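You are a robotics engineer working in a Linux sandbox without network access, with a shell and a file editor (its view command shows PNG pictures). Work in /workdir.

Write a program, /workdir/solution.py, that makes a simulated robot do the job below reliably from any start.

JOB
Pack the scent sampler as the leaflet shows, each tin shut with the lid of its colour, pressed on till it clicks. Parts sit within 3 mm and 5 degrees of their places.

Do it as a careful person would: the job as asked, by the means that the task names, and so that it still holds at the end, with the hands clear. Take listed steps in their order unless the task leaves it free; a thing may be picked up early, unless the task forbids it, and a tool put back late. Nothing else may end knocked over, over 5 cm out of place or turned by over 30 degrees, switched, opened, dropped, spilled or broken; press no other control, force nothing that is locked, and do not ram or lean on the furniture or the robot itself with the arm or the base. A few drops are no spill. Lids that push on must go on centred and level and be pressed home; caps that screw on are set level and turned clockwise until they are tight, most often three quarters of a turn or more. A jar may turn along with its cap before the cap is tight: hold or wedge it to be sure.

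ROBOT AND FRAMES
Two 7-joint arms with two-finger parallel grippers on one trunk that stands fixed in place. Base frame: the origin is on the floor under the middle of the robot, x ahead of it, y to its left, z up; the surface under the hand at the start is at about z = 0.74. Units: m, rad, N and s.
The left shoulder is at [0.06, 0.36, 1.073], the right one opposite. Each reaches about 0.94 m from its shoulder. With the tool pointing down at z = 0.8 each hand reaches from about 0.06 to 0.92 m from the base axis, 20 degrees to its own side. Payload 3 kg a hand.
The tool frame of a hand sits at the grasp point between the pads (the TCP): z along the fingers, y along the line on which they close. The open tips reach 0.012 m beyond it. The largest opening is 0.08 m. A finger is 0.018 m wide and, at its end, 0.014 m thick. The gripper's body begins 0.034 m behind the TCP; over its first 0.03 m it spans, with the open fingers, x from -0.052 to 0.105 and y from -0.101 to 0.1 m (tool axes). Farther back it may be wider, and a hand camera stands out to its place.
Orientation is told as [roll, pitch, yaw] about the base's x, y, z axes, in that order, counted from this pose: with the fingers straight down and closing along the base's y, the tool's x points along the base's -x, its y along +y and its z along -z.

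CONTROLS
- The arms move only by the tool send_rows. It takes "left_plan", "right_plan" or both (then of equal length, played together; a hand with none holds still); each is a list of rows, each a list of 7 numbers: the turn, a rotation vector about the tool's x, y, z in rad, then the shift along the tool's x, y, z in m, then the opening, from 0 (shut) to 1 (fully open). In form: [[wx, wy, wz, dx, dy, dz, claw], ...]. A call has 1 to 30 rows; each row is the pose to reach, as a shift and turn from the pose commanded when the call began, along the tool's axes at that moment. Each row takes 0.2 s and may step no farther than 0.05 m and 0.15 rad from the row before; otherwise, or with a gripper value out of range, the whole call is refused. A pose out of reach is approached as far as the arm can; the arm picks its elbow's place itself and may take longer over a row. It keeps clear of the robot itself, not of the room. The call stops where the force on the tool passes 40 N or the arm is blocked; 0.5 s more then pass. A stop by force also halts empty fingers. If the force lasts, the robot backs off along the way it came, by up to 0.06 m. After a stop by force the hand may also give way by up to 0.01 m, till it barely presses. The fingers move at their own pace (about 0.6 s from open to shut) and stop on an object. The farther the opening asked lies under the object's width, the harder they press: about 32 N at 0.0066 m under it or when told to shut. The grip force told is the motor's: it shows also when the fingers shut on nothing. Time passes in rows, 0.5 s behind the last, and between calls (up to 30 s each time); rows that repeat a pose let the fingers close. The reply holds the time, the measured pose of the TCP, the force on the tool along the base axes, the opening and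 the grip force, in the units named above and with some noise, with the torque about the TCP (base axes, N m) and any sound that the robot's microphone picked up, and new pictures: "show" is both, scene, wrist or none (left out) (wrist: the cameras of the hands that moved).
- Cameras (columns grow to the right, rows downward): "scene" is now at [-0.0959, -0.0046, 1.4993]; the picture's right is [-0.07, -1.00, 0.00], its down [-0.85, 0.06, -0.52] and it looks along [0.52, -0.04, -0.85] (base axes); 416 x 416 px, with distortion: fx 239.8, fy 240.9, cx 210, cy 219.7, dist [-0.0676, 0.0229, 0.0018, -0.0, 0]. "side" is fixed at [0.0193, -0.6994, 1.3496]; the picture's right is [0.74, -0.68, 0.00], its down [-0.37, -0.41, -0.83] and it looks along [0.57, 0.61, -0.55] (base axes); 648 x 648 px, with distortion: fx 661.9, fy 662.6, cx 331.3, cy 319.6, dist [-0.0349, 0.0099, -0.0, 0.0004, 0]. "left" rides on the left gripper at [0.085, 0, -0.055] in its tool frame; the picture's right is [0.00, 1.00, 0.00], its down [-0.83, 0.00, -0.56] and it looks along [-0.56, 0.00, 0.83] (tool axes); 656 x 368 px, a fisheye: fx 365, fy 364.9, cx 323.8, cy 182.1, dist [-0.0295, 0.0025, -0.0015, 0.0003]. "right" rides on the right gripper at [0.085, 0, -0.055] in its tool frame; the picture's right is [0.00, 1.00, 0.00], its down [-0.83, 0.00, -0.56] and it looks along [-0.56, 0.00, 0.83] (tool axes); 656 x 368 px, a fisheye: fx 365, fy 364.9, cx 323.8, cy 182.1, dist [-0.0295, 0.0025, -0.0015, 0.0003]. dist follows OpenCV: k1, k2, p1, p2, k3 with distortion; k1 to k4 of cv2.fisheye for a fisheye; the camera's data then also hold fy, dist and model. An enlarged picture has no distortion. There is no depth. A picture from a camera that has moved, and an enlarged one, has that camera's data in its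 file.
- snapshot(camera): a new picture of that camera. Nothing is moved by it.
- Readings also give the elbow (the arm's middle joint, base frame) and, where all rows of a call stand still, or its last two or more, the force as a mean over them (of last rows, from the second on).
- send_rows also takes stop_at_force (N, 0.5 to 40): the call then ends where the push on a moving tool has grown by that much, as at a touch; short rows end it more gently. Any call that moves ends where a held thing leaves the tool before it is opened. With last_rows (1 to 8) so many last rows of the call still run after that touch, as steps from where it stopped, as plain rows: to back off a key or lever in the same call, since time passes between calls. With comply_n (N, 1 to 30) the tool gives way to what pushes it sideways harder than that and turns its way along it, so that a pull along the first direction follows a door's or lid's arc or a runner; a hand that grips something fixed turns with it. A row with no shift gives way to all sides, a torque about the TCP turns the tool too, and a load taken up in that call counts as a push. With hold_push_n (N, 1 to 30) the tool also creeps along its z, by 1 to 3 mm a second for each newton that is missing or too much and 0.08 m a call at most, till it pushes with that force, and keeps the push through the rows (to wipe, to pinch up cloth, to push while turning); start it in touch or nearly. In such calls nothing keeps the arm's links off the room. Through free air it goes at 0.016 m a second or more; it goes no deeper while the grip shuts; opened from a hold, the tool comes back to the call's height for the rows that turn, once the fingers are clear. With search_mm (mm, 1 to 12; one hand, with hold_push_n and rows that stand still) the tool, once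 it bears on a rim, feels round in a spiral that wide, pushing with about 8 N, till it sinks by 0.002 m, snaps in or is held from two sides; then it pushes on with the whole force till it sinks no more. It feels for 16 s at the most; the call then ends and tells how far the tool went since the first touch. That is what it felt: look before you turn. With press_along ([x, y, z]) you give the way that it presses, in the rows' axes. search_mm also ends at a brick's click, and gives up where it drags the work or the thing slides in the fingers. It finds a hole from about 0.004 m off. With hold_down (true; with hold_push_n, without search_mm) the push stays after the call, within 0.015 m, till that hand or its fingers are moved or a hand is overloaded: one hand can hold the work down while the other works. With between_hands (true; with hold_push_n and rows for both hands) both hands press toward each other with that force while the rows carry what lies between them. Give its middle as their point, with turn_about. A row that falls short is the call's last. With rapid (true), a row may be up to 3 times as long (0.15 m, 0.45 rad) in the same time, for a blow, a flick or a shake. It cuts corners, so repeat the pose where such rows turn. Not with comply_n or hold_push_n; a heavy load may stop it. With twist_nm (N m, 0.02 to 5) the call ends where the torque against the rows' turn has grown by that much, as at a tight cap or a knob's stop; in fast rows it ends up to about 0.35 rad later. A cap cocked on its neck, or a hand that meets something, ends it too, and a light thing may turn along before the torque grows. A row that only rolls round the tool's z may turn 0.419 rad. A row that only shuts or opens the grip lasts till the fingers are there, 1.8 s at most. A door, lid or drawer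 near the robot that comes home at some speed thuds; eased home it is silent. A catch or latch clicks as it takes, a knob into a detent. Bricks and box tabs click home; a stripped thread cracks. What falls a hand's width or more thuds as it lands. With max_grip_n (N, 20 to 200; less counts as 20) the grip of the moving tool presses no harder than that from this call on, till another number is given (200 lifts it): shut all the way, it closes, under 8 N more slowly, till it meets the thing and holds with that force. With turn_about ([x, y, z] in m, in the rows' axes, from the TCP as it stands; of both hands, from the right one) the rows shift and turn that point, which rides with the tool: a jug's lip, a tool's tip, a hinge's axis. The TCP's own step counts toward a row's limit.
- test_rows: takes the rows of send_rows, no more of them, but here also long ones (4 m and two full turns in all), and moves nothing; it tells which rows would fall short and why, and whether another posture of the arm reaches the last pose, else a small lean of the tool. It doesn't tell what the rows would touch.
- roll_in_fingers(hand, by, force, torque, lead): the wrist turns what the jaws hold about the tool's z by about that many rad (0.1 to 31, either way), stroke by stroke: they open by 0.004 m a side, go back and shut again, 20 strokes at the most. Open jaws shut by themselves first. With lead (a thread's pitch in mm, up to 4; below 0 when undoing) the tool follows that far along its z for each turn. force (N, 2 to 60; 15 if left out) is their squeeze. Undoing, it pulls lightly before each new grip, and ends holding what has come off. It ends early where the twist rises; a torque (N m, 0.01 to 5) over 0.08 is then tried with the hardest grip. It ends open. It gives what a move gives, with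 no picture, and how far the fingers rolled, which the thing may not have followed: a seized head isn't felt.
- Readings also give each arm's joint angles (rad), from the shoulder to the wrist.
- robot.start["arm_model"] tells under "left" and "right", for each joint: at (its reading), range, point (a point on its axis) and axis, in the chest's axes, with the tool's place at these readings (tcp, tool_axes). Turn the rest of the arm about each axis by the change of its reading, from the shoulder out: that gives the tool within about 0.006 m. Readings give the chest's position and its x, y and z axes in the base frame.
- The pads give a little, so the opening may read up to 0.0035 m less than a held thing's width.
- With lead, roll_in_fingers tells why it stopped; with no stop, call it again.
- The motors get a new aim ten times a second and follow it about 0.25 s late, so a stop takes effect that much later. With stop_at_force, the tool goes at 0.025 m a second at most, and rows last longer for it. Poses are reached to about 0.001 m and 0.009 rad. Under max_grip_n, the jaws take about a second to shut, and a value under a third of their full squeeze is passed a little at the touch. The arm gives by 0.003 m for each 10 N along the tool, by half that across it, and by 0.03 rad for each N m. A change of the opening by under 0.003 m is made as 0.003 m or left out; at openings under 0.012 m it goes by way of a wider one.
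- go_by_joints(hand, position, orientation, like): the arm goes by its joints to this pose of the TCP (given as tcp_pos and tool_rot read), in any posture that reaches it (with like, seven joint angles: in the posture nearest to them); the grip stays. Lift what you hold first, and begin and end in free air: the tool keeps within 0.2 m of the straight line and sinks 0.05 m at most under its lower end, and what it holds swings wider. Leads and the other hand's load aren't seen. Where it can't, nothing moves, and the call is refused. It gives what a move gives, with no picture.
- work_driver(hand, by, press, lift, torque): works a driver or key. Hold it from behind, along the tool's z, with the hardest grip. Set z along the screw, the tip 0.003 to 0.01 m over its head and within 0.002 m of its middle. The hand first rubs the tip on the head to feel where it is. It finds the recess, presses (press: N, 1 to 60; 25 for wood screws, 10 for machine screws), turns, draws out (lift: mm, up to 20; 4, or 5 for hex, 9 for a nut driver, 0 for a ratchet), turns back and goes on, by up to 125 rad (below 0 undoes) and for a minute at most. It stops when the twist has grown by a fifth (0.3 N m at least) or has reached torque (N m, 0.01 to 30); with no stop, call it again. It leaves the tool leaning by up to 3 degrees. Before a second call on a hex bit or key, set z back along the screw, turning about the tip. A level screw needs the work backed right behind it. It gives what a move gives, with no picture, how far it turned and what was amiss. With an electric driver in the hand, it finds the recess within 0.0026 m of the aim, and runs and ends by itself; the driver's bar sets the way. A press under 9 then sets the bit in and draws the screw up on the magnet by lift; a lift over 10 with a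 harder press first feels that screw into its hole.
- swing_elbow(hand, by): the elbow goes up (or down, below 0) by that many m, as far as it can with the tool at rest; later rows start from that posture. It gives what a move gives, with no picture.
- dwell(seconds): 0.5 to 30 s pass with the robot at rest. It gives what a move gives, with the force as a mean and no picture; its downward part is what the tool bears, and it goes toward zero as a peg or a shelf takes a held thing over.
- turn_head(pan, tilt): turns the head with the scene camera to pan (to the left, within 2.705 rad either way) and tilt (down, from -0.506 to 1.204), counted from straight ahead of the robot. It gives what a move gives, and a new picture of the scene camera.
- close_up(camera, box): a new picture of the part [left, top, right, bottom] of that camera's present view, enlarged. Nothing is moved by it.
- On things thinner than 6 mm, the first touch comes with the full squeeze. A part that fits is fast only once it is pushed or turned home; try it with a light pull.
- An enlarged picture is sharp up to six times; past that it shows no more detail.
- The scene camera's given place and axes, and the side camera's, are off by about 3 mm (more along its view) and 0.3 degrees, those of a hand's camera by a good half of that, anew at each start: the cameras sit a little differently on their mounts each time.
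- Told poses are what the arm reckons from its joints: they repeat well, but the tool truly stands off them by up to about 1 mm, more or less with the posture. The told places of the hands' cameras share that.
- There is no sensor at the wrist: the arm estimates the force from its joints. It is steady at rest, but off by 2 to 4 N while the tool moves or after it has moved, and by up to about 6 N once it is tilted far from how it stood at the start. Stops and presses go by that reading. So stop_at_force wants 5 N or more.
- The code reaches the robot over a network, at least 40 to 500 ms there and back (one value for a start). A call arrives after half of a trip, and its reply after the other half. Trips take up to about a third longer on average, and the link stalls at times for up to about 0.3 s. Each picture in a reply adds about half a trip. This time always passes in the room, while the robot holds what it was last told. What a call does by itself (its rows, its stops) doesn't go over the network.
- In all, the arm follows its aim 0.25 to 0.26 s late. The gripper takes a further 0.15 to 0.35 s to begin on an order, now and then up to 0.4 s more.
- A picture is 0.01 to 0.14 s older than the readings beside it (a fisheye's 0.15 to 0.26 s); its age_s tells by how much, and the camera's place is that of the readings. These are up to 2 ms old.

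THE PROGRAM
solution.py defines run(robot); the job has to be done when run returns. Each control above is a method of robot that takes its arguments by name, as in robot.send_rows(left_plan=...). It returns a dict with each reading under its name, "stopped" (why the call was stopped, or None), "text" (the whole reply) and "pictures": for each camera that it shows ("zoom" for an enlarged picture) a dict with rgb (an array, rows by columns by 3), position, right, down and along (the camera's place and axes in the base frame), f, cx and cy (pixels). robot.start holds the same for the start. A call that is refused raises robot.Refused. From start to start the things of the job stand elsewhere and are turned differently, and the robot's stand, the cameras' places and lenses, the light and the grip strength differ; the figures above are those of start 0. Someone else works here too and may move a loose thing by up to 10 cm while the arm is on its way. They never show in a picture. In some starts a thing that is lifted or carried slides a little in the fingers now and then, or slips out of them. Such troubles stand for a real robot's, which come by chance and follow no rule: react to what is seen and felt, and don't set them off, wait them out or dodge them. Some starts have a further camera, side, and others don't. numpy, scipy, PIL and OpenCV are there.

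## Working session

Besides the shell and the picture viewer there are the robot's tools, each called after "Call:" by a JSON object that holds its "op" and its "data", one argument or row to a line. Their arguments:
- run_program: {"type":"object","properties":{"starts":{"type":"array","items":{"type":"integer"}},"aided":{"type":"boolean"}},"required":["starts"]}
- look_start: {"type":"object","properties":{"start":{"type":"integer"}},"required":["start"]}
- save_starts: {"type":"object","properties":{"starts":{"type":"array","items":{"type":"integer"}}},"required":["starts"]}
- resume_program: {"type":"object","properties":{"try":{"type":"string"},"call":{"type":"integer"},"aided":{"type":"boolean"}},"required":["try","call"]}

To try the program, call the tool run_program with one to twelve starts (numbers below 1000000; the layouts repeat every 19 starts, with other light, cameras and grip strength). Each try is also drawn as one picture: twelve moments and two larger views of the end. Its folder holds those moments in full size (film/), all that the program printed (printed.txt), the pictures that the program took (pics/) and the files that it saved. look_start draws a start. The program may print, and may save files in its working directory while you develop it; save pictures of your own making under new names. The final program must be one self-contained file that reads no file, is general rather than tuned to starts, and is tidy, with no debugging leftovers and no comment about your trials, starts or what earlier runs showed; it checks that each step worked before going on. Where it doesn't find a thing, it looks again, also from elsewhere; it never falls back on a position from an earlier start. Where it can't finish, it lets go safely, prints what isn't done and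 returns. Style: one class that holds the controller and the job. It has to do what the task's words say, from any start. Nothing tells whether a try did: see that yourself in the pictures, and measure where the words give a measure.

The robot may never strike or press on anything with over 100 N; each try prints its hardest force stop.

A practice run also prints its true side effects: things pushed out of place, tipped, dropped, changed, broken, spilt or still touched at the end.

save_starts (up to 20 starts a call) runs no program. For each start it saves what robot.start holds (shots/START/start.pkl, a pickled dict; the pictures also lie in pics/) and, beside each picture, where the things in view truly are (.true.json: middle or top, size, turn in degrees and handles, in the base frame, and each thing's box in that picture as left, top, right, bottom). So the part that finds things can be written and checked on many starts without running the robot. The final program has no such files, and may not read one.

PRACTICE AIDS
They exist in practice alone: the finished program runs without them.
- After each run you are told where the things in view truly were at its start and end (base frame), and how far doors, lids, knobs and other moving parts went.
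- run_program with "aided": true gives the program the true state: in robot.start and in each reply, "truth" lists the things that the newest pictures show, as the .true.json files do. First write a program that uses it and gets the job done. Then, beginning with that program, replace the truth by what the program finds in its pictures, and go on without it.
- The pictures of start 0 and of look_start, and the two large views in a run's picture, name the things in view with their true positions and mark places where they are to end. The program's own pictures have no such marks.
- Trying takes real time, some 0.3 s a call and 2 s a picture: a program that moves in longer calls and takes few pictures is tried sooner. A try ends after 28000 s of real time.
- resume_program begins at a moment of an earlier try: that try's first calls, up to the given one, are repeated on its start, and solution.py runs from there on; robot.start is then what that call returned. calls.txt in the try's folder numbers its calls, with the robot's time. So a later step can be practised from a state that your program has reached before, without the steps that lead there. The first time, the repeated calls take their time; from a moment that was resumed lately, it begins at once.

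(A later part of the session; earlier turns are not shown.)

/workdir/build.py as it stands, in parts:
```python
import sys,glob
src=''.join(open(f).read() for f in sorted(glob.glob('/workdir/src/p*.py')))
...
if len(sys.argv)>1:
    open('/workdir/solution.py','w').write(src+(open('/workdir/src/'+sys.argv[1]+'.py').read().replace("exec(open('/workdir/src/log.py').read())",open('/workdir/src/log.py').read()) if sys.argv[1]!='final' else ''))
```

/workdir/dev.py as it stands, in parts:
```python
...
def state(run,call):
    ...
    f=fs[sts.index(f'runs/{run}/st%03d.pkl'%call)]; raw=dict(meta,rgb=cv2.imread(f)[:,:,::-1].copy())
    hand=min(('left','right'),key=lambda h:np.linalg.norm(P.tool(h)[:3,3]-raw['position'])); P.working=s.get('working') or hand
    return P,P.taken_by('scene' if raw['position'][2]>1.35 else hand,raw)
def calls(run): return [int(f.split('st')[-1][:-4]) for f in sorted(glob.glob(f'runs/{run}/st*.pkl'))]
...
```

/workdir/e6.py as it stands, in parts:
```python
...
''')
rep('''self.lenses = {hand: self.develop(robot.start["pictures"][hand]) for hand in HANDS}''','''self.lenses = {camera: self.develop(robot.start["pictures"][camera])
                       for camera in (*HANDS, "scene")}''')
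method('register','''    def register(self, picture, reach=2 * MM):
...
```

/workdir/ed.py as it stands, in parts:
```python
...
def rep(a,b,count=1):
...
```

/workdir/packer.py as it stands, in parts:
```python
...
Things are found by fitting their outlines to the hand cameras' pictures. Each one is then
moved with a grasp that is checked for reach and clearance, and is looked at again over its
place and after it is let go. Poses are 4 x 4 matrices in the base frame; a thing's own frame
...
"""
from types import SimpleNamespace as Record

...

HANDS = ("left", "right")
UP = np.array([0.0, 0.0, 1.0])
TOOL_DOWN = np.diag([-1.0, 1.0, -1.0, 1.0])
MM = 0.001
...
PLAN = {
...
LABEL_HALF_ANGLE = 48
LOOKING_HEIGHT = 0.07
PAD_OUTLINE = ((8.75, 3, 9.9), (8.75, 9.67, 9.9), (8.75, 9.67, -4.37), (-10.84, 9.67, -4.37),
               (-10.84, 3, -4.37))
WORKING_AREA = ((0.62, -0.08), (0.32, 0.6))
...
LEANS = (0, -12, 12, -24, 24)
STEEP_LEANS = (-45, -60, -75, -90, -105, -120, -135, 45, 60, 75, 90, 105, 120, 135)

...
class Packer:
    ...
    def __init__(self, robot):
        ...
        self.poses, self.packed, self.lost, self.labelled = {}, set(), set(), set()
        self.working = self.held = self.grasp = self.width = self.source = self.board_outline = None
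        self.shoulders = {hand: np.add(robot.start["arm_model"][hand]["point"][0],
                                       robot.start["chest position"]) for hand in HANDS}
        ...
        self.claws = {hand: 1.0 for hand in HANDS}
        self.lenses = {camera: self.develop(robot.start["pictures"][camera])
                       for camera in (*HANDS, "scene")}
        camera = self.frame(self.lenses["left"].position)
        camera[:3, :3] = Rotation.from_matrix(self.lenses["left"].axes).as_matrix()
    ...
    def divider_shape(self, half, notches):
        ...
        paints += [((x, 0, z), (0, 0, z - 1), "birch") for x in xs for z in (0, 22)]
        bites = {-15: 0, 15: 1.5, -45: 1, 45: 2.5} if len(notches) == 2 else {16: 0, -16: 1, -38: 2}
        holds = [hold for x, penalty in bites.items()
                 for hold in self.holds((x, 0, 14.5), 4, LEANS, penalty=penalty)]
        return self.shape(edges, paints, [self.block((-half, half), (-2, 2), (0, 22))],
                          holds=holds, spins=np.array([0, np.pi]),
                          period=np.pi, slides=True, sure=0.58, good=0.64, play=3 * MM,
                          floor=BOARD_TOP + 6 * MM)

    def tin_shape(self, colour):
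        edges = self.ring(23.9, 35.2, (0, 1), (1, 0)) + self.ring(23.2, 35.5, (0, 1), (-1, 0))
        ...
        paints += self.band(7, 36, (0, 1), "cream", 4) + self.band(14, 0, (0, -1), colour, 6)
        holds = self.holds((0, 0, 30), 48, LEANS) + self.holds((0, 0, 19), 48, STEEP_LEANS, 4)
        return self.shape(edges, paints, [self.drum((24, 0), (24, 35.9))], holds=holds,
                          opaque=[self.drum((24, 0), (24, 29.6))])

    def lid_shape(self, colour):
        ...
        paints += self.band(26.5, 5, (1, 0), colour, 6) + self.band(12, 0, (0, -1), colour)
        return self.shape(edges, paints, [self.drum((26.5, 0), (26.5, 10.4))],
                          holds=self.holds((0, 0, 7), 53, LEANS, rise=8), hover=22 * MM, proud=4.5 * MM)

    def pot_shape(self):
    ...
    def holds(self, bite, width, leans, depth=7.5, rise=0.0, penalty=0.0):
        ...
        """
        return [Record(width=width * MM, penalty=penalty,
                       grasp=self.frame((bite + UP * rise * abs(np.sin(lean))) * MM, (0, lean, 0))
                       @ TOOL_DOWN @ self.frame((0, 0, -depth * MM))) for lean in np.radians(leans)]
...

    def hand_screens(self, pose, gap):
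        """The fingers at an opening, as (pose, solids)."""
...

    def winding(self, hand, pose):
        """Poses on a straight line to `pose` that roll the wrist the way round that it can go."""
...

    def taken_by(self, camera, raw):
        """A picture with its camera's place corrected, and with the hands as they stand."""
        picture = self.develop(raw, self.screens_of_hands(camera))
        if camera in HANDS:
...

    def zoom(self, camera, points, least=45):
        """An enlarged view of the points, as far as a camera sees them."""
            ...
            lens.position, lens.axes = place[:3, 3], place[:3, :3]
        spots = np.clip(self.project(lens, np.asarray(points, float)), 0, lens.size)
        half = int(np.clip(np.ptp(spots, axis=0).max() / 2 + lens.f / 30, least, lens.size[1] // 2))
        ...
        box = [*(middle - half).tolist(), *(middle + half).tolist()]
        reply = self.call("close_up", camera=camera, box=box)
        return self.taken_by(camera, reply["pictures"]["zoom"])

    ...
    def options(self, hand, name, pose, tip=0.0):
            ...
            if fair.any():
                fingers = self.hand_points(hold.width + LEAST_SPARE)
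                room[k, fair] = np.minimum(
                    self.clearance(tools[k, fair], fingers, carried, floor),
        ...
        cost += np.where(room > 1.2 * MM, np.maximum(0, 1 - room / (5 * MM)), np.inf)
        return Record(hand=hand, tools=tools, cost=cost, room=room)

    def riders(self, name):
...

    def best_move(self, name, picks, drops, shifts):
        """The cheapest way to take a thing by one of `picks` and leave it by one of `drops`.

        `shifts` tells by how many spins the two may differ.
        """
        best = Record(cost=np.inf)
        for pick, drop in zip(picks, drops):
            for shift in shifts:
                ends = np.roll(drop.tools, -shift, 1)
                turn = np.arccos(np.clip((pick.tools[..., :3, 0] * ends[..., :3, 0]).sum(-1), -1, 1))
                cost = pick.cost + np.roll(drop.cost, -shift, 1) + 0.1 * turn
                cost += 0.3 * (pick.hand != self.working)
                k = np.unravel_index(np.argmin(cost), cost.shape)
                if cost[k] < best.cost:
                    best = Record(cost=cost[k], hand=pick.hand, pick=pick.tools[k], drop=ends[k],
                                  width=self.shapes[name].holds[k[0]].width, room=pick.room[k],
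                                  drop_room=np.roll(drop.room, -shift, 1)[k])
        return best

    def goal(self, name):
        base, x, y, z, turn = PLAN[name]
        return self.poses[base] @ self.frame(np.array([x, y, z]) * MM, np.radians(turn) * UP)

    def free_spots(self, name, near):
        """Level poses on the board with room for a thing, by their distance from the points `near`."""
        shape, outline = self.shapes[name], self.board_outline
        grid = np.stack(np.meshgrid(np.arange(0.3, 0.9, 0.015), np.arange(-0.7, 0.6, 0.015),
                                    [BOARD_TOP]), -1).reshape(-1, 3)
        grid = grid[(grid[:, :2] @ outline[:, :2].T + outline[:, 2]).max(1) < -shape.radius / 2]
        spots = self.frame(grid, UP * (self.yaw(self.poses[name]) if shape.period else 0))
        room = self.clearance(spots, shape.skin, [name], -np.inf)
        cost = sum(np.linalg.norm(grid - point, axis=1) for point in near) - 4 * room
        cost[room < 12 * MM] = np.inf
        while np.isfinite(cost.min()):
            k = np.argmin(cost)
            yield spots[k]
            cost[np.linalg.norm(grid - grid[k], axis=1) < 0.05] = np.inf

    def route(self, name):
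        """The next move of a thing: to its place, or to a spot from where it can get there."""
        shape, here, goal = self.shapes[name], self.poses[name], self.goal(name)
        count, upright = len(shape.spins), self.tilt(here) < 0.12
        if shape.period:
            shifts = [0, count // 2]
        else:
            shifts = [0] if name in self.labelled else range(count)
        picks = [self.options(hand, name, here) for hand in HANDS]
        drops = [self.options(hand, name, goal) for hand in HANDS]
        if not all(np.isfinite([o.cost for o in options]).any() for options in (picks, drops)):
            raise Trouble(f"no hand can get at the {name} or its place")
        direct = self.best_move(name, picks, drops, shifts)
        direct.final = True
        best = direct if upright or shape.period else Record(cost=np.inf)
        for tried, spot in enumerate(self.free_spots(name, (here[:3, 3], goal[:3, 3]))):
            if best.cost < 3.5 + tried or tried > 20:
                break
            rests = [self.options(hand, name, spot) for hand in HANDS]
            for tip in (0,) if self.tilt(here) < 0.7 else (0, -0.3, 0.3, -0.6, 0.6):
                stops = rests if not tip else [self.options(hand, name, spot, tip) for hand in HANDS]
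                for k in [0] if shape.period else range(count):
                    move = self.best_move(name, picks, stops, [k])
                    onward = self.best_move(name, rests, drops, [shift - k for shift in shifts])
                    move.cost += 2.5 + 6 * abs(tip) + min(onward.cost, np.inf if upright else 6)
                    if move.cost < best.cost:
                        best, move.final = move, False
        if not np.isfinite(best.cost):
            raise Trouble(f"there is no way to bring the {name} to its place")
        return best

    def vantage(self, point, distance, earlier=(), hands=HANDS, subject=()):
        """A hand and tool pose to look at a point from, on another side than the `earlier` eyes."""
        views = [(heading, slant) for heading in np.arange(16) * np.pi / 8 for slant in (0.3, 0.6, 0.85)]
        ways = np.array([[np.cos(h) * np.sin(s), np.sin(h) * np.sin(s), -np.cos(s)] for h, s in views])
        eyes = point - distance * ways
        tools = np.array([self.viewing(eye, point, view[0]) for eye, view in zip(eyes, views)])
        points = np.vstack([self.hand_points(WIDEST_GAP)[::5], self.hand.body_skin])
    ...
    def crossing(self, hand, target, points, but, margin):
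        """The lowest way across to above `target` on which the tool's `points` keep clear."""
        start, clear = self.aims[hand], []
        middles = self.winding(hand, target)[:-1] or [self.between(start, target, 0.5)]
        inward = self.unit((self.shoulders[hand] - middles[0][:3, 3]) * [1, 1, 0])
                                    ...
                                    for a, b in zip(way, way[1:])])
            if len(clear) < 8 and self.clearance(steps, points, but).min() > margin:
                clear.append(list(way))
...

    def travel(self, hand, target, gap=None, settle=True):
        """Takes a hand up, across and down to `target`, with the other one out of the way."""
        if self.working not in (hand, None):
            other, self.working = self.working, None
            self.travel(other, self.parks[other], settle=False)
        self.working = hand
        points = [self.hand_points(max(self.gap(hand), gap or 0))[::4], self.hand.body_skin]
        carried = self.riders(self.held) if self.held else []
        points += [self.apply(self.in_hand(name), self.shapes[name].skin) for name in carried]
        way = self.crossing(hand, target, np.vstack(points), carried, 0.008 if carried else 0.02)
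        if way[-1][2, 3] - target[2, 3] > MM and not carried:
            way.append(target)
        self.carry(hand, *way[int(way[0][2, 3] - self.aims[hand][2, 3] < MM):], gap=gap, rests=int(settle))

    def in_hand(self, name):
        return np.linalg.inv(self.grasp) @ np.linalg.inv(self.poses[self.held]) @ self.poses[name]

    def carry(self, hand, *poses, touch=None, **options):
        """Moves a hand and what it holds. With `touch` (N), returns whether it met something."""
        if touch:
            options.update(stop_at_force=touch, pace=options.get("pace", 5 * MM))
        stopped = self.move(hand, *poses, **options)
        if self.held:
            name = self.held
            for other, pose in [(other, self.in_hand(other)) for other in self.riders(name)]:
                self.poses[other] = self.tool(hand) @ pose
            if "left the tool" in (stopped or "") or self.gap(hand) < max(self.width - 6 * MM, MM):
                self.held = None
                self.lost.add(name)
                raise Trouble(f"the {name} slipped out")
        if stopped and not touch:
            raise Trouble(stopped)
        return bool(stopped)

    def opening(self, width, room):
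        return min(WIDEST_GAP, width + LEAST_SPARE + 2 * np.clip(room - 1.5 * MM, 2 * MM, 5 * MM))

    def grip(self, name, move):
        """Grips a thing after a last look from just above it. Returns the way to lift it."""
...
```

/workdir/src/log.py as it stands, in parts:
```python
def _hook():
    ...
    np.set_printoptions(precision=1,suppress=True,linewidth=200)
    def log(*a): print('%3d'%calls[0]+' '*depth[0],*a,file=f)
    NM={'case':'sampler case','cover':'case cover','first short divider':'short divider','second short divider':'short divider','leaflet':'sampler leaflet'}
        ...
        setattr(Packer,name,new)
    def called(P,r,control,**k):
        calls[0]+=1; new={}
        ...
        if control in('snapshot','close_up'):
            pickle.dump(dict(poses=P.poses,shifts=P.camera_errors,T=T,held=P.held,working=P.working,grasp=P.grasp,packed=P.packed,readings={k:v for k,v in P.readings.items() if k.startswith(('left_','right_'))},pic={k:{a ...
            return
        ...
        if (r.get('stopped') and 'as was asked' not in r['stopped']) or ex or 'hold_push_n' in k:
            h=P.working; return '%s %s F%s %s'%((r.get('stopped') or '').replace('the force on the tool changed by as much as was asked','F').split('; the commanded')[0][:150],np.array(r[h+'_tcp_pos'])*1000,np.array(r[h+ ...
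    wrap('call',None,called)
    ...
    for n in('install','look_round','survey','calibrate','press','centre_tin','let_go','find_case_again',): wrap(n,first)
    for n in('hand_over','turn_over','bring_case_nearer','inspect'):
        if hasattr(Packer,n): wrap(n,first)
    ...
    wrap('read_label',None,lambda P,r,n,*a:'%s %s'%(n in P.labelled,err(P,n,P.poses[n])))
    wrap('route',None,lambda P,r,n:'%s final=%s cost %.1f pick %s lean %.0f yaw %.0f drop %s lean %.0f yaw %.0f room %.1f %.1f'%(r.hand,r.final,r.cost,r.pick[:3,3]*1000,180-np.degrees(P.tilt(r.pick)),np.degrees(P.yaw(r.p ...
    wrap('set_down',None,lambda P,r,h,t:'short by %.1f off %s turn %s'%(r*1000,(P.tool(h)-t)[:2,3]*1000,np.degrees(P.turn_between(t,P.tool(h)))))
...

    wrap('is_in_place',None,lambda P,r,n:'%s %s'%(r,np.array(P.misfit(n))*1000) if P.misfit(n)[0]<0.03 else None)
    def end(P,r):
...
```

```bash
cd /workdir && cp -r src src_bak1 && cat > e8.py <<'E'
from ed import *
# ---- head
rep("""LOOKING_HEIGHT = 0.07
""","""LOOKING_HEIGHT = 0.07
SWING_HEIGHT = 1.0
""")
rep("""HANDS = ("left", "right")
""","""HANDS = ("left", "right")
OTHER = {"left": "right", "right": "left"}
""")
rep("""        self.working = self.held = self.grasp = self.width = self.source = self.board_outline = None
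""","""        self.working, self.astir, self.board_outline = None, set(), None
        self.holder = self.held = self.grasp = self.width = self.source = None
""")
rep("""        self.lenses = {camera: self.develop(robot.start["pictures"][camera])
                       for camera in (*HANDS, "scene")}
""","""        self.lenses = {hand: self.develop(robot.start["pictures"][hand]) for hand in HANDS}
""")
span("""        bites = {-15: 0,""","""        return self.shape(edges, paints, [self.block((-half, half)""","""        bites = {-15: 0, 15: 1.5, -45: 1, 45: 2.5} if len(notches) == 2 else {16: 0, -16: 1, -38: 2}
        holds = [hold for x, penalty in bites.items()
                 for hold in self.holds((x, 0, 14.5), 4, LEANS, penalty=penalty)]
        holds += [Record(width=22 * MM, penalty=0.0, graze=4 * MM,
                         grasp=self.frame((x * MM, 0, 11 * MM), (roll, 0, 0))
                         @ TOOL_DOWN @ self.frame((0, 0, -9 * MM)))
                  for x in np.arange(10 - half, half - 9, 16) for roll in (-np.pi / 2, np.pi / 2)
                  if min(abs(x - notch) for notch in notches) > 10]
""")
rep("""self.holds((0, 0, 19), 48, STEEP_LEANS, 4)
""","""self.holds((0, 0, 19), 48, STEEP_LEANS, 4)
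        holds += self.holds((0, 0, 9), 48, (-90, 90), 4) + self.holds((0, 0, 6), 48, UNDERHAND_LEANS)
""")
rep("""        return self.shape(edges, paints, [self.drum((26.5, 0), (26.5, 10.4))],
                          holds=self.holds((0, 0, 7), 53, LEANS, rise=8), hover=22 * MM, proud=4.5 * MM)
""","""        holds = self.holds((0, 0, 7), 53, LEANS, rise=8)
        holds += self.holds((0, 0, 3.4), 53, UNDERHAND_LEANS, rise=-8)
        return self.shape(edges, paints, [self.drum((26.5, 0), (26.5, 10.4))], holds=holds,
                          hover=22 * MM, proud=4.5 * MM)
""")
rep("""STEEP_LEANS = (""","""UNDERHAND_LEANS = (180, 168, -168)
STEEP_LEANS = (""")
rep("""        return [Record(width=width * MM, penalty=penalty,
""","""        return [Record(width=width * MM, penalty=penalty, graze=0.0,
""")
method('hand_screens','''    def hand_solids(self, pose, gap):
        """Both fingers at an opening and the rest of the hand, as (pose, solids)."""
        return [(pose @ self.frame(turn=UP * angle) @ self.frame((0, gap / 2, 0)), self.hand.finger)
                for angle in (0, np.pi)] + [(pose, self.hand.body)]
''')
# ---- move
method('taken_by','''    def taken_by(self, hand, raw):
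        """A picture with its camera's place corrected, and with the hands as they stand."""
        tool, other = self.tool(hand), OTHER[hand]
        picture = self.develop(raw, self.hand_solids(tool, self.gap(hand))[:2]
                               + self.hand_solids(self.tool(other), self.gap(other)))
        self.displace(picture, tool @ self.camera_errors[hand] @ np.linalg.inv(tool))
        return picture
''')
method('screens_of_hands','')
span("""    def zoom(self, camera, points""","""        spots = np.clip(self.project(lens""",'''    def zoom(self, hand, points, least=45):
        """An enlarged view of the points, as far as a hand's camera sees them."""
        lens, place = self.lenses[hand], self.tool(hand) @ self.mount
        lens.position, lens.axes = place[:3, 3], place[:3, :3]
''')
rep("""        reply = self.call("close_up", camera=camera, box=box)
        return self.taken_by(camera, reply["pictures"]["zoom"])""","""        return self.taken_by(hand, self.call("close_up", camera=hand, box=box)["pictures"]["zoom"])""")
rep("""    def winding(self, hand, pose):""",'''    def swing(self, hand, pose, joints=None):
        """Takes a hand by its joints to a pose high up, in the usual posture or like `joints`."""
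        if self.aims[hand][2, 3] < SWING_HEIGHT - 0.03:
            self.carry(hand, self.shifted(self.aims[hand], UP * (SWING_HEIGHT - self.aims[hand][2, 3])))
        joints = self.solve(hand, pose[None])[0][0] if joints is None else joints
        turn = Rotation.from_matrix((pose @ TOOL_DOWN)[:3, :3]).as_euler("xyz")
        stopped = self.call("go_by_joints", hand=hand, position=pose[:3, 3].tolist(),
                            orientation=turn.tolist(), like=joints.tolist())["stopped"]
        self.note_aim(hand, pose, bool(stopped))
        self.check_hold(stopped)
        if stopped:
            raise Trouble(stopped)

    def winding(self, hand, pose):''')
# ---- plan
method('clearance','''    def clearance(self, poses, points, but=(), floor=BOARD_TOP, more=()):
        """For each pose, how far its points stay from the floor, the known things and `more`."""
        cloud = self.apply(poses.astype(np.float32), points.astype(np.float32))
        least = np.minimum(cloud[..., 2].min(1) - floor, 0.04)
        cloud = cloud.reshape(-1, 3)
        things = [(pose, self.shapes[name].solids) for name, pose in self.poses.items()
                  if name not in but]
        for pose, solids in things + list(more):
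            corners = self.apply(pose, np.vstack([solid.corners for solid in solids]))
            near = np.flatnonzero(((cloud > corners.min(0) - 0.04)
                                   & (cloud < corners.max(0) + 0.04)).all(1))
            if len(near):
                local = self.apply(np.linalg.inv(pose), cloud[near])
                depths = [(local @ s.planes[:, :3].T + s.planes[:, 3]).max(1) for s in solids]
                np.minimum.at(least, near // len(points), np.min(depths, 0))
        return least

    def other_hand(self, hand):
        """The other hand as an obstacle, if it is not parked."""
        other = OTHER[hand]
        return self.hand_solids(self.tool(other), self.gap(other)) * (other in self.astir)
''')
rep("""                fingers = self.hand_points(hold.width + LEAST_SPARE)
""","""                fingers = self.hand_points(hold.width + LEAST_SPARE) - UP * hold.graze
""")
rep("""        return Record(hand=hand, tools=tools, cost=cost, room=room)
""","""        return Record(hand=hand, tools=tools, cost=cost, room=room)
""")
method('best_move','''    def best_move(self, name, picks, drops, shifts):
        """The cheapest way to take a thing by one of `picks` and leave it by one of `drops`.

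        `shifts` tells by how many spins the two may differ.
        """
        best = Record(cost=np.inf)
        for pick, drop in zip(picks, drops):
            for shift in shifts:
                ends = np.roll(drop.tools, -shift, 1)
                turn = np.arccos(np.clip((pick.tools[..., :3, 0] * ends[..., :3, 0]).sum(-1), -1, 1))
                cost = pick.cost + np.roll(drop.cost, -shift, 1) + 0.1 * turn
                cost += 0.3 * (pick.hand != self.working)
                k = np.unravel_index(np.argmin(cost), cost.shape)
                if cost[k] < best.cost:
                    first = self.take(name, pick, k)
                    best = Record(cost=cost[k], first=first, second=None, final=False,
                                  end=ends[k] @ np.linalg.inv(first.grasp),
                                  room=np.roll(drop.room, -shift, 1)[k])
        return best

    def take(self, name, pick, index):
        """One of a hand's options on a thing where it lies."""
        hold = self.shapes[name].holds[index[0]]
        return Record(hand=pick.hand, width=hold.width, room=pick.room[index],
                      grasp=np.linalg.inv(self.poses[name]) @ pick.tools[index])

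    def best_relay(self, name, picks, drops):
        """The cheapest way to take a thing with one hand and leave it with the other."""
        shape, pairs = self.shapes[name], []
        spins = self.frame(turn=np.arange(0, 6, shape.period or np.pi / 2)[:, None] * UP)
        for pick, drop in zip(picks, drops[::-1]):
            for a in np.flatnonzero(np.isfinite(pick.cost.min(1))):
                giver = shape.holds[a]
                first = self.take(name, pick, (a, pick.cost[a].argmin()))
                solids = self.hand_solids(first.grasp, giver.width + 0.02)
                for b in np.flatnonzero(np.isfinite(drop.cost.min(1))):
                    taker, k = shape.holds[b], (b, drop.cost[b].argmin())
                    grasps = first.grasp @ np.linalg.inv(giver.grasp) @ spins @ taker.grasp
                    points = np.vstack([self.hand_points(taker.width + 0.02)[::3], self.hand.body_skin])
                    rooms = self.clearance(grasps, points, self.poses, -np.inf, solids)
                    pairs += [Record(cost=pick.cost[a].min() + drop.cost[k] - 60 * min(room, 0.03),
                                     first=first, final=False, room=drop.room[k],
                                     end=drop.tools[k] @ np.linalg.inv(grasp),
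                                     second=Record(hand=drop.hand, width=taker.width, grasp=grasp))
                              for grasp, room in zip(grasps, rooms) if room > 5 * MM]
        for move in sorted(pairs, key=lambda pair: pair.cost)[:12]:
            move.meeting = self.meeting(name, move.first, move.second)
            if move.meeting is not None:
                return move
        return Record(cost=np.inf)

    def meeting(self, name, *takes):
        """A pose in the air in which two hands can both hold a thing, if there is one."""
        poses = self.frame(MEETING_POINT, Rotation.random(2000, random_state=self.random).as_rotvec())
        poses = poses @ self.frame(-self.shapes[name].centre)
        inward = {"left": -1, "right": 1}
        facing = np.min([inward[take.hand] * (poses @ take.grasp)[:, 1, 2]
                         - 0.4 * (poses @ take.grasp)[:, 2, 2] for take in takes], 0)
        poses = poses[np.argsort(-facing)[:120]]
        cost = np.zeros(len(poses))
        for take in takes:
            for back in (0, STAND_OFF):
                joints, reached = self.solve(take.hand, poses @ take.grasp @ self.frame(-back * UP))
                cost += np.where(reached, ((joints - USUAL_POSTURE) ** 2) @ [1, 1, 1, 1, 1, 1, 0.2], np.inf)
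        return poses[np.argmin(cost)] if np.isfinite(cost.min()) else None
''')
rep("""SWING_HEIGHT = 1.0
""","""SWING_HEIGHT = 1.0
MEETING_POINT = (0.47, 0.0, SWING_HEIGHT)
STAND_OFF = 0.09
""")
method('route','''    def route(self, name):
        """The next move of a thing: to its place, or to a spot from where it can get there."""
        shape, here, goal = self.shapes[name], self.poses[name], self.goal(name)
        count, upright = len(shape.spins), self.tilt(here) < 0.12
        if shape.period:
            shifts = [0, count // 2]
        else:
            shifts = [0] if name in self.labelled else range(count)
        picks = [self.options(hand, name, here) for hand in HANDS]
        drops = [self.options(hand, name, goal) for hand in HANDS]
        if not all(np.isfinite([o.cost for o in options]).any() for options in (picks, drops)):
            raise Trouble(f"no hand can get at the {name} or its place")
        best = Record(cost=np.inf)
        if upright or shape.period:
            best = self.best_move(name, picks, drops, shifts)
            best.final = True
        spots = list(islice(self.free_spots(name, (here[:3, 3], goal[:3, 3])), 20))
        overturned = self.tilt(here) > (0.7 if shape.slides else 2.3)
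        for tried, spot in enumerate(spots):
            if best.cost < 3.5 + tried or overturned:
                break
            rests = [self.options(hand, name, spot) for hand in HANDS]
            for tip in (0,) if self.tilt(here) < 0.7 else (0, -0.3, 0.3):
                stops = rests if not tip else [self.options(hand, name, spot, tip) for hand in HANDS]
                for k in [0] if shape.period else range(count):
                    move = self.best_move(name, picks, stops, [k])
                    onward = self.best_move(name, rests, drops, [shift - k for shift in shifts])
                    move.cost += 2.5 + 6 * abs(tip) + min(onward.cost, np.inf if upright else 6)
                    best = min(best, move, key=lambda move: move.cost)
        for end in [goal] * bool(shape.period) + spots[:8]:
            if not np.isfinite(best.cost):
                best = self.best_relay(name, picks, [self.options(hand, name, end) for hand in HANDS])
                best.final = end is goal
        if not np.isfinite(best.cost):
            raise Trouble(f"there is no way to bring the {name} to its place")
        return best
''')
rep("""from types import""","""from itertools import islice
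from types import""")
method('vantage','''    def vantage(self, point, distance, earlier=(), subject=()):
        """A free hand and a tool pose to look at a point from, unlike the `earlier` eyes."""
        hands = [hand for hand in HANDS if hand != self.holder]
        beside = self.other_hand(hands[0]) if self.holder else []
        views = [(heading, slant) for heading in np.arange(16) * np.pi / 8
                 for slant in ((0.85, 1.1) if self.holder else (0.3, 0.6, 0.85))]
        ways = np.array([[np.cos(h) * np.sin(s), np.sin(h) * np.sin(s), -np.cos(s)] for h, s in views])
        eyes = point - distance * ways
        tools = np.array([self.viewing(eye, point, view[0]) for eye, view in zip(eyes, views)])
        points = np.vstack([self.hand_points(WIDEST_GAP)[::5], self.hand.body_skin])
        room = np.minimum(self.clearance(tools, points),
                          self.clearance(tools, points, self.poses, more=beside) - 0.01)
        cost = np.where(room > 0.025, 0.0, np.inf)
        cost += [2.0 * self.hidden(eye, point[None], self.screens(*subject))[0] for eye in eyes]
        for eye in earlier:
            cost += 6 * np.maximum(0, ways @ self.unit(point - eye) - 0.5) ** 2 / 0.25
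        costs = np.array([cost + self.awkwardness(hand, tools) + (hand != self.working)
                          for hand in hands])
        hand, view = np.unravel_index(np.argmin(costs), costs.shape)
        if np.isfinite(costs[hand, view]):
            return hands[hand], tools[view]
        if distance > 0.5:
            raise Trouble("there is nowhere to look from")
        return self.vantage(point, distance + 0.06, earlier, subject)
''')
rep("""self.clearance(steps, points, but).min() > margin:""","""self.clearance(steps, points, but, more=beside).min() > margin:""")
rep("""        start, clear = self.aims[hand], []
""","""        start, clear, beside = self.aims[hand], [], self.other_hand(hand)
""")
# ---- job
method('look_at','''    def look_at(self, point, distance, earlier=(), subject=()):
        hand, tool = self.vantage(point, distance, earlier, subject)
        self.travel(hand, tool, WIDEST_GAP)
        return hand
''')
method('travel','''    def travel(self, hand, target, gap=None, settle=True):
        """Takes a hand up, across and down to `target`, with the other one out of a long way."""
        other, far = OTHER[hand], np.linalg.norm((target - self.aims[hand])[:3, 3]) > 0.06
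        if other in self.astir and other != self.holder and (far or hand != self.holder):
            self.park(other)
        self.astir.add(hand)
        self.working = self.holder or hand
        self.cross(hand, target, gap, settle)

    def cross(self, hand, target, gap=None, settle=False):
        points = [self.hand_points(max(self.gap(hand), gap or 0))[::4], self.hand.body_skin]
        carried = self.riders(self.held) if hand == self.holder else []
        points += [self.apply(self.in_hand(name), self.shapes[name].skin) for name in carried]
        way = self.crossing(hand, target, np.vstack(points), carried, 0.008 if carried else 0.02)
        if way[-1][2, 3] - target[2, 3] > MM and not carried:
            way.append(target)
        self.carry(hand, *way[int(way[0][2, 3] - self.aims[hand][2, 3] < MM):], gap=gap, rests=int(settle))

    def park(self, hand):
        """Takes an empty hand to its own side, and back to the usual posture if it has left that."""
        if self.tilt(self.aims[hand]) > 2.2:
            self.cross(hand, self.parks[hand])
        usual = self.solve(hand, self.parks[hand][None])[0][0]
        if np.abs(self.joints(hand) - usual).max() > 0.8 or self.tilt(self.aims[hand]) < 3:
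            self.swing(hand, self.parks[hand], usual)
        self.astir.discard(hand)
''')
method('carry','''    def carry(self, hand, *poses, touch=None, **options):
        """Moves a hand and what it holds. With `touch` (N), returns whether it met something."""
        if touch:
            options.update(stop_at_force=touch, pace=options.get("pace", 5 * MM))
        stopped = self.move(hand, *poses, **options)
        self.check_hold(stopped)
        if stopped and not touch:
            raise Trouble(stopped)
        return bool(stopped)

    def check_hold(self, stopped):
        """Keeps track of the held thing after a move, and notices if it has slipped out."""
        if self.held:
            name, hand = self.held, self.holder
            for other, pose in [(other, self.in_hand(other)) for other in self.riders(name)]:
                self.poses[other] = self.tool(hand) @ pose
            if "left the tool" in (stopped or "") or self.gap(hand) < max(self.width - 6 * MM, MM):
                self.held = self.holder = None
                self.lost.add(name)
                raise Trouble(f"the {name} slipped out")
''')
method('grip','''    def grip(self, name, take):
        """Grips a resting thing after a last look from just above it, and lifts it a little."""
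        hand, tool = take.hand, self.poses[name] @ take.grasp
        way = self.unit(UP - tool[:3, 1] * tool[2, 1])
        rise = self.outline_of(name)[:, 2].max() + 0.034 - tool[2, 3]
        self.travel(hand, self.shifted(tool, way * rise), self.opening(take.width, take.room))
        sighting = self.refit(name, self.poses[name], [self.zoom(hand, self.outline_of(name))],
                              *self.level_doubts(name, MM, 4 * MM))
        if sighting.score < self.shapes[name].sure - 0.1:
            raise Trouble(f"the {name} is no longer there")
        self.source = self.poses[name] = self.settled(name, sighting.pose, 3 * MM)
        self.close_on(name, take, way * (rise - 0.006))
        return way

    def close_on(self, name, take, start):
        """Brings the open fingers round a thing, from `start` off its grasp, and shuts them."""
        hand, tool, gap = take.hand, self.poses[name] @ take.grasp, self.gap(take.hand)
        self.carry(hand, self.shifted(tool, start), tool, touch=8)
        if np.linalg.norm(self.tool(hand)[:3, 3] - tool[:3, 3]) > 3 * MM:
            raise Trouble(f"the fingers met something beside the {name}")
        self.move(hand, gap=0.0)
        if not max(take.width - 4.5 * MM, MM) < self.gap(hand) < take.width + 3 * MM:
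            self.move(hand, gap=gap)
            raise Trouble(f"the fingers did not close on the {name}")
        miss = np.linalg.inv(tool) @ self.tool(hand)
        self.grasp = take.grasp @ self.frame(miss[:3, 3] * [1, 0, 1], (0, miss[0, 2], 0))
        self.holder, self.held, self.width = hand, name, take.width

    def hand_over(self, move):
        """Passes the held thing to the other hand, high above the table."""
        name, giver, taker = self.held, self.holder, move.second.hand
        gaps = {giver: self.width + 0.016, taker: move.second.width + 0.016}
        back = self.frame(-STAND_OFF * UP)
        self.move(taker, gap=gaps[taker])
        self.swing(giver, move.meeting @ self.grasp)
        try:
            self.weigh_up([self.zoom(giver, self.outline_of(name))])
            self.astir.add(taker)
            self.swing(taker, self.poses[name] @ move.second.grasp @ back)
            for share in (1.0, 0.45):
                tool = self.poses[name] @ move.second.grasp
                self.carry(taker, tool @ self.frame(-STAND_OFF * share * UP), rests=1)
                picture = self.zoom(taker, self.outline_of(name))
                self.reconcile_with_hand(picture)
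            self.close_on(name, move.second, -tool[:3, 2] * 0.03)
        finally:
            empty = giver if self.holder == taker else taker
            self.move(empty, gap=gaps[empty])
            self.carry(empty, self.aims[empty] @ back, pace=0.015)
            self.swing(empty, self.parks[empty])
            self.astir.discard(empty)
            full, self.working = OTHER[empty], OTHER[empty]
            rest = move.end @ move.second.grasp if full == taker else self.source @ move.first.grasp
            self.swing(full, self.shifted(rest, self.aims[full][:3, 3] - rest[:3, 3]))
''')
E
echo
```

```text
(no output)
```

```bash
cd /workdir && python - <<'E'
s=open('e8.py').read()
i=s.index('    def hand_over(self, move):')
s=s[:i]+'''    def hand_over(self, move):
        """Passes the held thing to the other hand, high above the table."""
        name, giver, taker = self.held, self.holder, move.second.hand
        if taker in self.astir:
            self.park(taker)
        self.move(taker, gap=move.second.width + 0.016)
        self.swing(giver, move.meeting @ self.grasp, twist=True)
        self.weigh_up([self.zoom(giver, self.outline_of(name))])
        self.swing(taker, self.poses[name] @ move.second.grasp @ self.frame(-STAND_OFF * UP), twist=True)
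        for distance in (STAND_OFF, 0.04):
            self.carry(taker, self.poses[name] @ move.second.grasp @ self.frame(-distance * UP), rests=1)
            self.weigh_up([self.zoom(taker, self.outline_of(name))], foreign=True)
        self.close_on(name, move.second, -0.03 * self.tool(taker)[:3, 2])
        self.withdraw(giver)
\'\'\')
'''
s=s.replace('''    def swing(self, hand, pose, joints=None):
        """Takes a hand by its joints to a pose high up, in the usual posture or like `joints`."""
''','''    def swing(self, hand, pose, twist=False):
        """Takes a hand by its joints to a pose high up; with `twist`, to one that is not for work."""
''').replace('''        joints = self.solve(hand, pose[None])[0][0] if joints is None else joints
''','''        joints = self.solve(hand, pose[None])[0][0]
        self.astir.add(hand)
        self.twisted = self.twisted | {hand} if twist else self.twisted - {hand}
''').replace('''        if self.tilt(self.aims[hand]) > 2.2:
            self.cross(hand, self.parks[hand])
        usual = self.solve(hand, self.parks[hand][None])[0][0]
        if np.abs(self.joints(hand) - usual).max() > 0.8 or self.tilt(self.aims[hand]) < 3:
            self.swing(hand, self.parks[hand], usual)
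        self.astir.discard(hand)
''','''        if hand not in self.twisted:
            self.cross(hand, self.parks[hand])
        if np.abs(self.joints(hand) - self.solve(hand, self.parks[hand][None])[0]).max() > 0.8 or hand in self.twisted:
            self.swing(hand, self.parks[hand])
        self.astir.discard(hand)

    def withdraw(self, hand):
        """Draws an empty hand away from whatever it is at, and parks it."""
        if hand in self.twisted:
            self.move(hand, gap=self.gap(hand) + 0.016)
            self.carry(hand, self.aims[hand] @ self.frame(-STAND_OFF * UP), pace=0.015)
        elif self.aims[hand][2, 3] < 0.87:
            self.move(hand, self.shifted(self.aims[hand], UP * (0.88 - self.aims[hand][2, 3])), pace=0.02)
        self.park(hand)
''').replace('''        self.working = self.holder or hand
''','''        self.working = self.holder or hand
        if hand in self.twisted:
            self.swing(hand, self.shifted(target, MEETING_POINT - target[:3, 3]))
''').replace("self.working, self.astir, self.board_outline = None, set(), None","self.working, self.astir, self.twisted, self.board_outline = None, set(), set(), None")
s+='''
method('weigh_up',\'\'\'    def weigh_up(self, pictures, foreign=False):
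        """Measures how the held thing sits in the fingers.

        With `foreign`, the pictures are the other hand's alone, and its reckoning is taken over.
        """
        name, tool = self.held, self.tool(self.holder)
        shape = self.shapes[name]
        swing = min(0.25, 0.01 / shape.radius)
        spin = 0.008 if shape.period else 1e-6
        doubts = np.array([[1.5 * MM, 0.7 * MM, 0.3 * MM, 0.002, 0.003, spin],
                           [6 * MM, MM, 6 * MM, 0.01, swing, spin]])
        if foreign:
            doubts[:, :3], doubts[:, 3:] = [[2 * MM], [5 * MM]], 0.01
        elif shape.slides and len(pictures) > 1:
            doubts[0] = [3 * MM, 0.7 * MM, 3 * MM, 0.002, 0.03, spin]
        elif shape.slides:
            doubts[1, 2:] = doubts[0, 2:]
        sighting = self.refit(name, self.poses[name], pictures, *doubts, axes=tool[:3, :3])
        if sighting.score < shape.sure - 0.1:
            raise Trouble(f"the {name} cannot be made out in the fingers")
        sunk = self.poses[name][2, 3] - sighting.pose[2, 3]
        self.poses[name] = self.shifted(sighting.pose, UP * sunk * (abs(sunk) < 2.5 * MM and not foreign))
        self.grasp = np.linalg.inv(self.poses[name]) @ tool

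    def side_view(self):
        """The other hand's picture of a held divider over the case, whose ends its own cannot see."""
        name, middle = self.held, self.place_of(self.held)
        hand, along = OTHER[self.holder], self.poses[name][:3, 0]
        if hand not in self.astir:
            self.look_at(middle - 0.03 * UP, 0.28, middle + [along, -along, UP], [name])
        picture = self.zoom(hand, np.vstack([self.outline_of(name), self.outline_of("case")]))
        self.register(picture)
        return picture
\'\'\')
method('align',\'\'\'    def align(self, seat):
        """Brings the held thing over its place, `seat` in the frame of what it goes on.

        Returns the tool pose that puts it there.
        """
        hand, name = self.holder, self.held
        base = PLAN[name][0]
        for _ in range(5):
            over = self.shifted(self.poses[base] @ seat @ self.grasp, UP * LOOKING_HEIGHT)
            if not self.solve(hand, self.shifted(over, -UP * LOOKING_HEIGHT)[None])[1][0]:
                break
            self.travel(hand, over)
            pictures = [self.glance(hand), self.zoom(hand, np.vstack(
                [self.outline_of(name), self.apply(self.poses[base] @ seat, self.shapes[name].corners)]))]
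            if not self.shapes[name].slides:
                self.weigh_up(pictures[1:])
            if not (self.follow_case(pictures) and (base == "case" or self.follow(base, pictures))):
                self.find_case_again()
                continue
            if self.shapes[name].slides:
                self.weigh_up([pictures[1], self.side_view()])
            tool = self.poses[base] @ seat @ self.grasp
            if (np.linalg.norm(tool[:2, 3] - over[:2, 3]) < 5 * MM
                    and np.linalg.norm(self.turn_between(tool, over)) < 0.05):
                return tool
        raise Trouble(f"the {name} cannot be lined up with its place")
\'\'\')
rep("""    def find_case_again(self, hand):
        \\"\\"\\"Finds the case from higher up, with a thing still in hand.\\"\\"\\"
""","""    def find_case_again(self):
        \\"\\"\\"Finds the case from higher up, with a thing still in hand.\\"\\"\\"
        hand = self.holder
""")
rep("""    def set_down(self, hand, tool):
        \\"\\"\\"Lowers the held thing till it rests, near `tool`. Returns how far short it stopped.\\"\\"\\"
        hover = self.shifted(tool, UP * self.shapes[self.held].hover)
""","""    def set_down(self, tool):
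        \\"\\"\\"Lowers the held thing till it rests, near `tool`. Returns how far short it stopped.\\"\\"\\"
        hand, hover = self.holder, self.shifted(tool, UP * self.shapes[self.held].hover)
""")
method('release',\'\'\'    def release(self, room):
        """Opens the fingers and draws them up."""
        hand, self.holder, self.held = self.holder, None, None
        self.move(hand, gap=self.opening(self.width, room))
        self.carry(hand, self.shifted(self.aims[hand], UP * 0.045), pace=0.015)
\'\'\')
method('transfer',\'\'\'    def transfer(self, name):
        """Moves a thing to its place, or a step nearer."""
        move = self.route(name)
        seat = np.linalg.inv(self.poses[PLAN[name][0]]) @ move.end
        way = self.grip(name, move.first)
        self.carry(self.holder, self.shifted(self.aims[self.holder], way * 0.012), pace=0.008)
        if move.second:
            self.hand_over(move)
        if move.final:
            self.insert(seat)
            self.release(move.room)
        else:
            self.travel(self.holder, self.shifted(move.end @ self.grasp, UP * 0.04))
            self.weigh_up([self.zoom(self.holder, self.outline_of(name))])
            self.set_down(move.end @ self.grasp)
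            self.release(move.room)
            self.update(name, self.frame((*move.end[:2, 3], BOARD_TOP), UP * self.yaw(move.end)))

    def insert(self, seat):
        """Sets the held thing into its place, measuring afresh each time that it catches."""
        name, shape = self.held, self.shapes[self.held]
        for trial in (0, 0, 1, -1):
            tool = self.align(seat)
            tool = self.shifted(tool, trial * MM * self.poses[name][:3, 0] * shape.slides)
            if self.set_down(tool) < shape.proud:
                if not shape.slides:
                    return
                picture = self.side_view()
                sighting = self.refit(name, self.poses[name], [picture], np.array([MM] * 3 + [0.01] * 3),
                                      np.array([5 * MM, MM, 5 * MM, 0.01, 0.1, 0.01]), axes=self.poses[name][:3, :3])
                if self.tilt(sighting.pose) < 0.05:
                    return
            self.carry(self.holder, self.shifted(tool, UP * 0.045), pace=0.01)
        raise Trouble(f"the {name} does not go into its place")
\'\'\')
rep("""        self.grip(lid, move)
        self.carry(move.hand, self.shifted(self.aims[move.hand], way), touch=8, pace=MM, rests=1)
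        self.release(move.hand, move.room)
""","""        self.grip(lid, move.first)
        self.carry(self.holder, self.shifted(self.aims[self.holder], way), touch=8, pace=MM, rests=1)
        self.release(move.room)
""")
method('let_go',\'\'\'    def let_go(self):
        """Puts down what is held, where it came from or on a free spot, and parks the hands."""
        for hand in sorted(self.astir - {self.holder}):
            self.withdraw(hand)
        hand, name = self.holder, self.held
        if name:
            level = self.frame(turn=UP * self.yaw(self.poses[name]))
            spots = self.free_spots(name, [self.place_of(name)])
            points = np.vstack([self.hand_points(self.width + 0.014) - 4 * MM * UP, self.hand.body_skin])
            for end in [self.source] + [self.laid(name, way, spot) for spot in islice(spots, 12)
                                        for way in (level, self.source)]:
                tool = end @ self.grasp
                if (tool[2, 2] < -0.5 and self.solve(hand, tool[None])[1][0]
                        and self.clearance(tool[None], points, [name], TABLE_TOP)[0] > MM):
                    self.travel(hand, self.shifted(tool, UP * 0.04))
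                    self.set_down(tool)
                    break
            self.release(0.004)
            self.withdraw(hand)

    def laid(self, name, way, spot):
        """A thing's pose, turned as `way` is, with its middle over a spot and resting there."""
        shape = self.shapes[name]
        pose = self.shifted(way, (spot[:3, 3] - self.apply(way, shape.centre[None])[0]) * [1, 1, 0])
        return self.shifted(pose, UP * (spot[2, 3] - self.apply(pose, shape.corners)[:, 2].min()))
\'\'\')
rep("""        self.let_go()
        self.travel(self.working, self.parks[self.working])
""","""        self.let_go()
""")
'''
open('e8.py','w').write(s)
E
python e8.py && python - <<'E'
s=open('/workdir/src/log.py').read()
s=s.replace("for n in('hand_over','turn_over','bring_case_nearer','inspect'):","wrap('hand_over',lambda P,m:'%s'%(m.second.hand)); wrap('swing',None,lambda P,r,h,*a,**k:'%s %s %s'%(h,np.round(P.joints(h),1),P.tool(h)[:3,3]*1000))\n    for n in('turn_over','bring_case_nearer','inspect','nudge','dump'):")
i=s.index("    wrap('route'"); j=s.index("\n    wrap('is_in_place'")
s=s[:i]+'''    def tl(P,t): return '%s lean %.0f yaw %.0f'%(t[:3,3]*1000,180-np.degrees(P.tilt(t)),np.degrees(P.yaw(t@TOOL_DOWN)))
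    wrap('route',None,lambda P,r,n:'%s%s final=%s cost %.1f pick %s drop %s room %.1f %.1f'%(r.first.hand,'>'*bool(r.second),r.final,r.cost,tl(P,P.poses[n]@r.first.grasp),tl(P,r.end@(r.second or r.first).grasp),r.first.room*1000,r.room*1000))
    wrap('set_down',None,lambda P,r,t:'short by %.1f off %s turn %s'%(r*1000,(P.tool(P.holder)-t)[:2,3]*1000,np.degrees(P.turn_between(t,P.tool(P.holder)))))
    wrap('close_on',None,lambda P,r,n,m,s:'gap %.1f'%(P.gap(m.hand)*1000))
'''+s[j:]
s=s.replace("held=P.held,","held=P.held,holder=P.holder,width=P.width,astir=P.astir,lost=P.lost,board=P.board_outline,labelled=P.labelled,cam=k.get('camera'),")
s=s.replace("readings={k:v for k,v in P.readings.items()","readings={a:v for a,v in P.readings.items()").replace("if k.startswith(('left_'","if a.startswith(('left_'")
s=s.replace("h=P.working; return","h=k.get('hand') or ('left' if 'left_plan' in k else 'right'); return")
s=s.replace("""    def called(P,r,control,**k):""","""    oldprint=print
    def newprint(*a): log('PRINT',*a); oldprint(*a)
    globals()['print']=newprint
    def called(P,r,control,**k):""").replace("def log(*a): print(","import builtins\n    def log(*a): builtins.print(").replace("oldprint=print","oldprint=builtins.print")
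open('/workdir/src/log.py','w').write(s)
s=open('/workdir/dev.py').read()
s=s.replace("    hand=min(('left','right')","    P.holder,P.width,P.astir,P.lost,P.board_outline,P.labelled=s.get('holder'),s.get('width'),s.get('astir',set()),s.get('lost',set()),s.get('board'),s.get('labelled',set())\n    hand=min(('left','right')").replace("'scene' if raw['position'][2]>1.35 else hand","hand")
open('/workdir/dev.py','w').write(s)
E
python build.py log && python -c "import solution" && cat t5.py
```

```text
from dev import *
import time,sys,packer
from scipy.spatial import ConvexHull
NM={'sampler case':'case','case cover':'cover'}
def world(s):
    P=mk(s); k=0
    for t in truth(s):
        n=NM.get(t['name'],t['name'])
        if n=='short divider': n=['first','second'][min(k,1)]+' short divider'; k+=1
        if n in packer.PLAN or n=='case':
            M=tpose(t)
            if t['tilt']>10: M=P.nudged(M,np.zeros(3),[0,np.radians(t['tilt']),0],P.shapes[n].centre)
            P.update(n,M)
    pics=[P.develop(P.robot.start['pictures'][h],P.screens_of_hands(h)) for h in('left','right')]
    P.poses['leaflet']=P.sightings('leaflet',pics,(0.82,-0.1),(0.25,0.3))[0].pose
    rack=[P.poses[n] for n in P.poses if n.endswith('divider')]
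    P.poses['stand']=P.frame(np.mean(rack,0)[:3,3]*[1,1,0]+[0,0,.752],[0,0,P.yaw(rack[0])])
    P.board_outline=ConvexHull(np.vstack([P.outline_of(n) if n in('stand','case') else P.place_of(n)[None] for n,p in P.poses.items() if n!='leaflet' and P.tilt(p)<0.03])[:,:2]).equations
    return P
if __name__=='__main__':
  for s in map(int,sys.argv[1:]):
    P=world(s); out=[]; t0=time.time()
    for n in packer.PLAN:
        if n not in P.poses: out.append('(%s?)'%n); continue
        w=n[:2]+n.split()[-1][0]+':'
        for it in range(3):
            if n.endswith('tin') and P.tilt(P.poses[n])<0.12: P.labelled.add(n)
            try: m=P.route(n)
            except packer.Trouble as e: w+='FAIL '+str(e)[:7]; P.poses[n]=P.goal(n); break
            P.working=m.hand; lean=max(np.degrees(np.pi-P.tilt(m.pick)),np.degrees(np.pi-P.tilt(m.drop)))
            w+=m.hand[0].upper()+('%d'%lean if lean>3 else '')
            P.poses[n]=m.drop@np.linalg.inv(m.pick)@P.poses[n]
            if m.final: break
        P.packed.add(n); out.append(w)
    print(s,'%.0fs'%(time.time()-t0),' '.join(out),flush=True)
```

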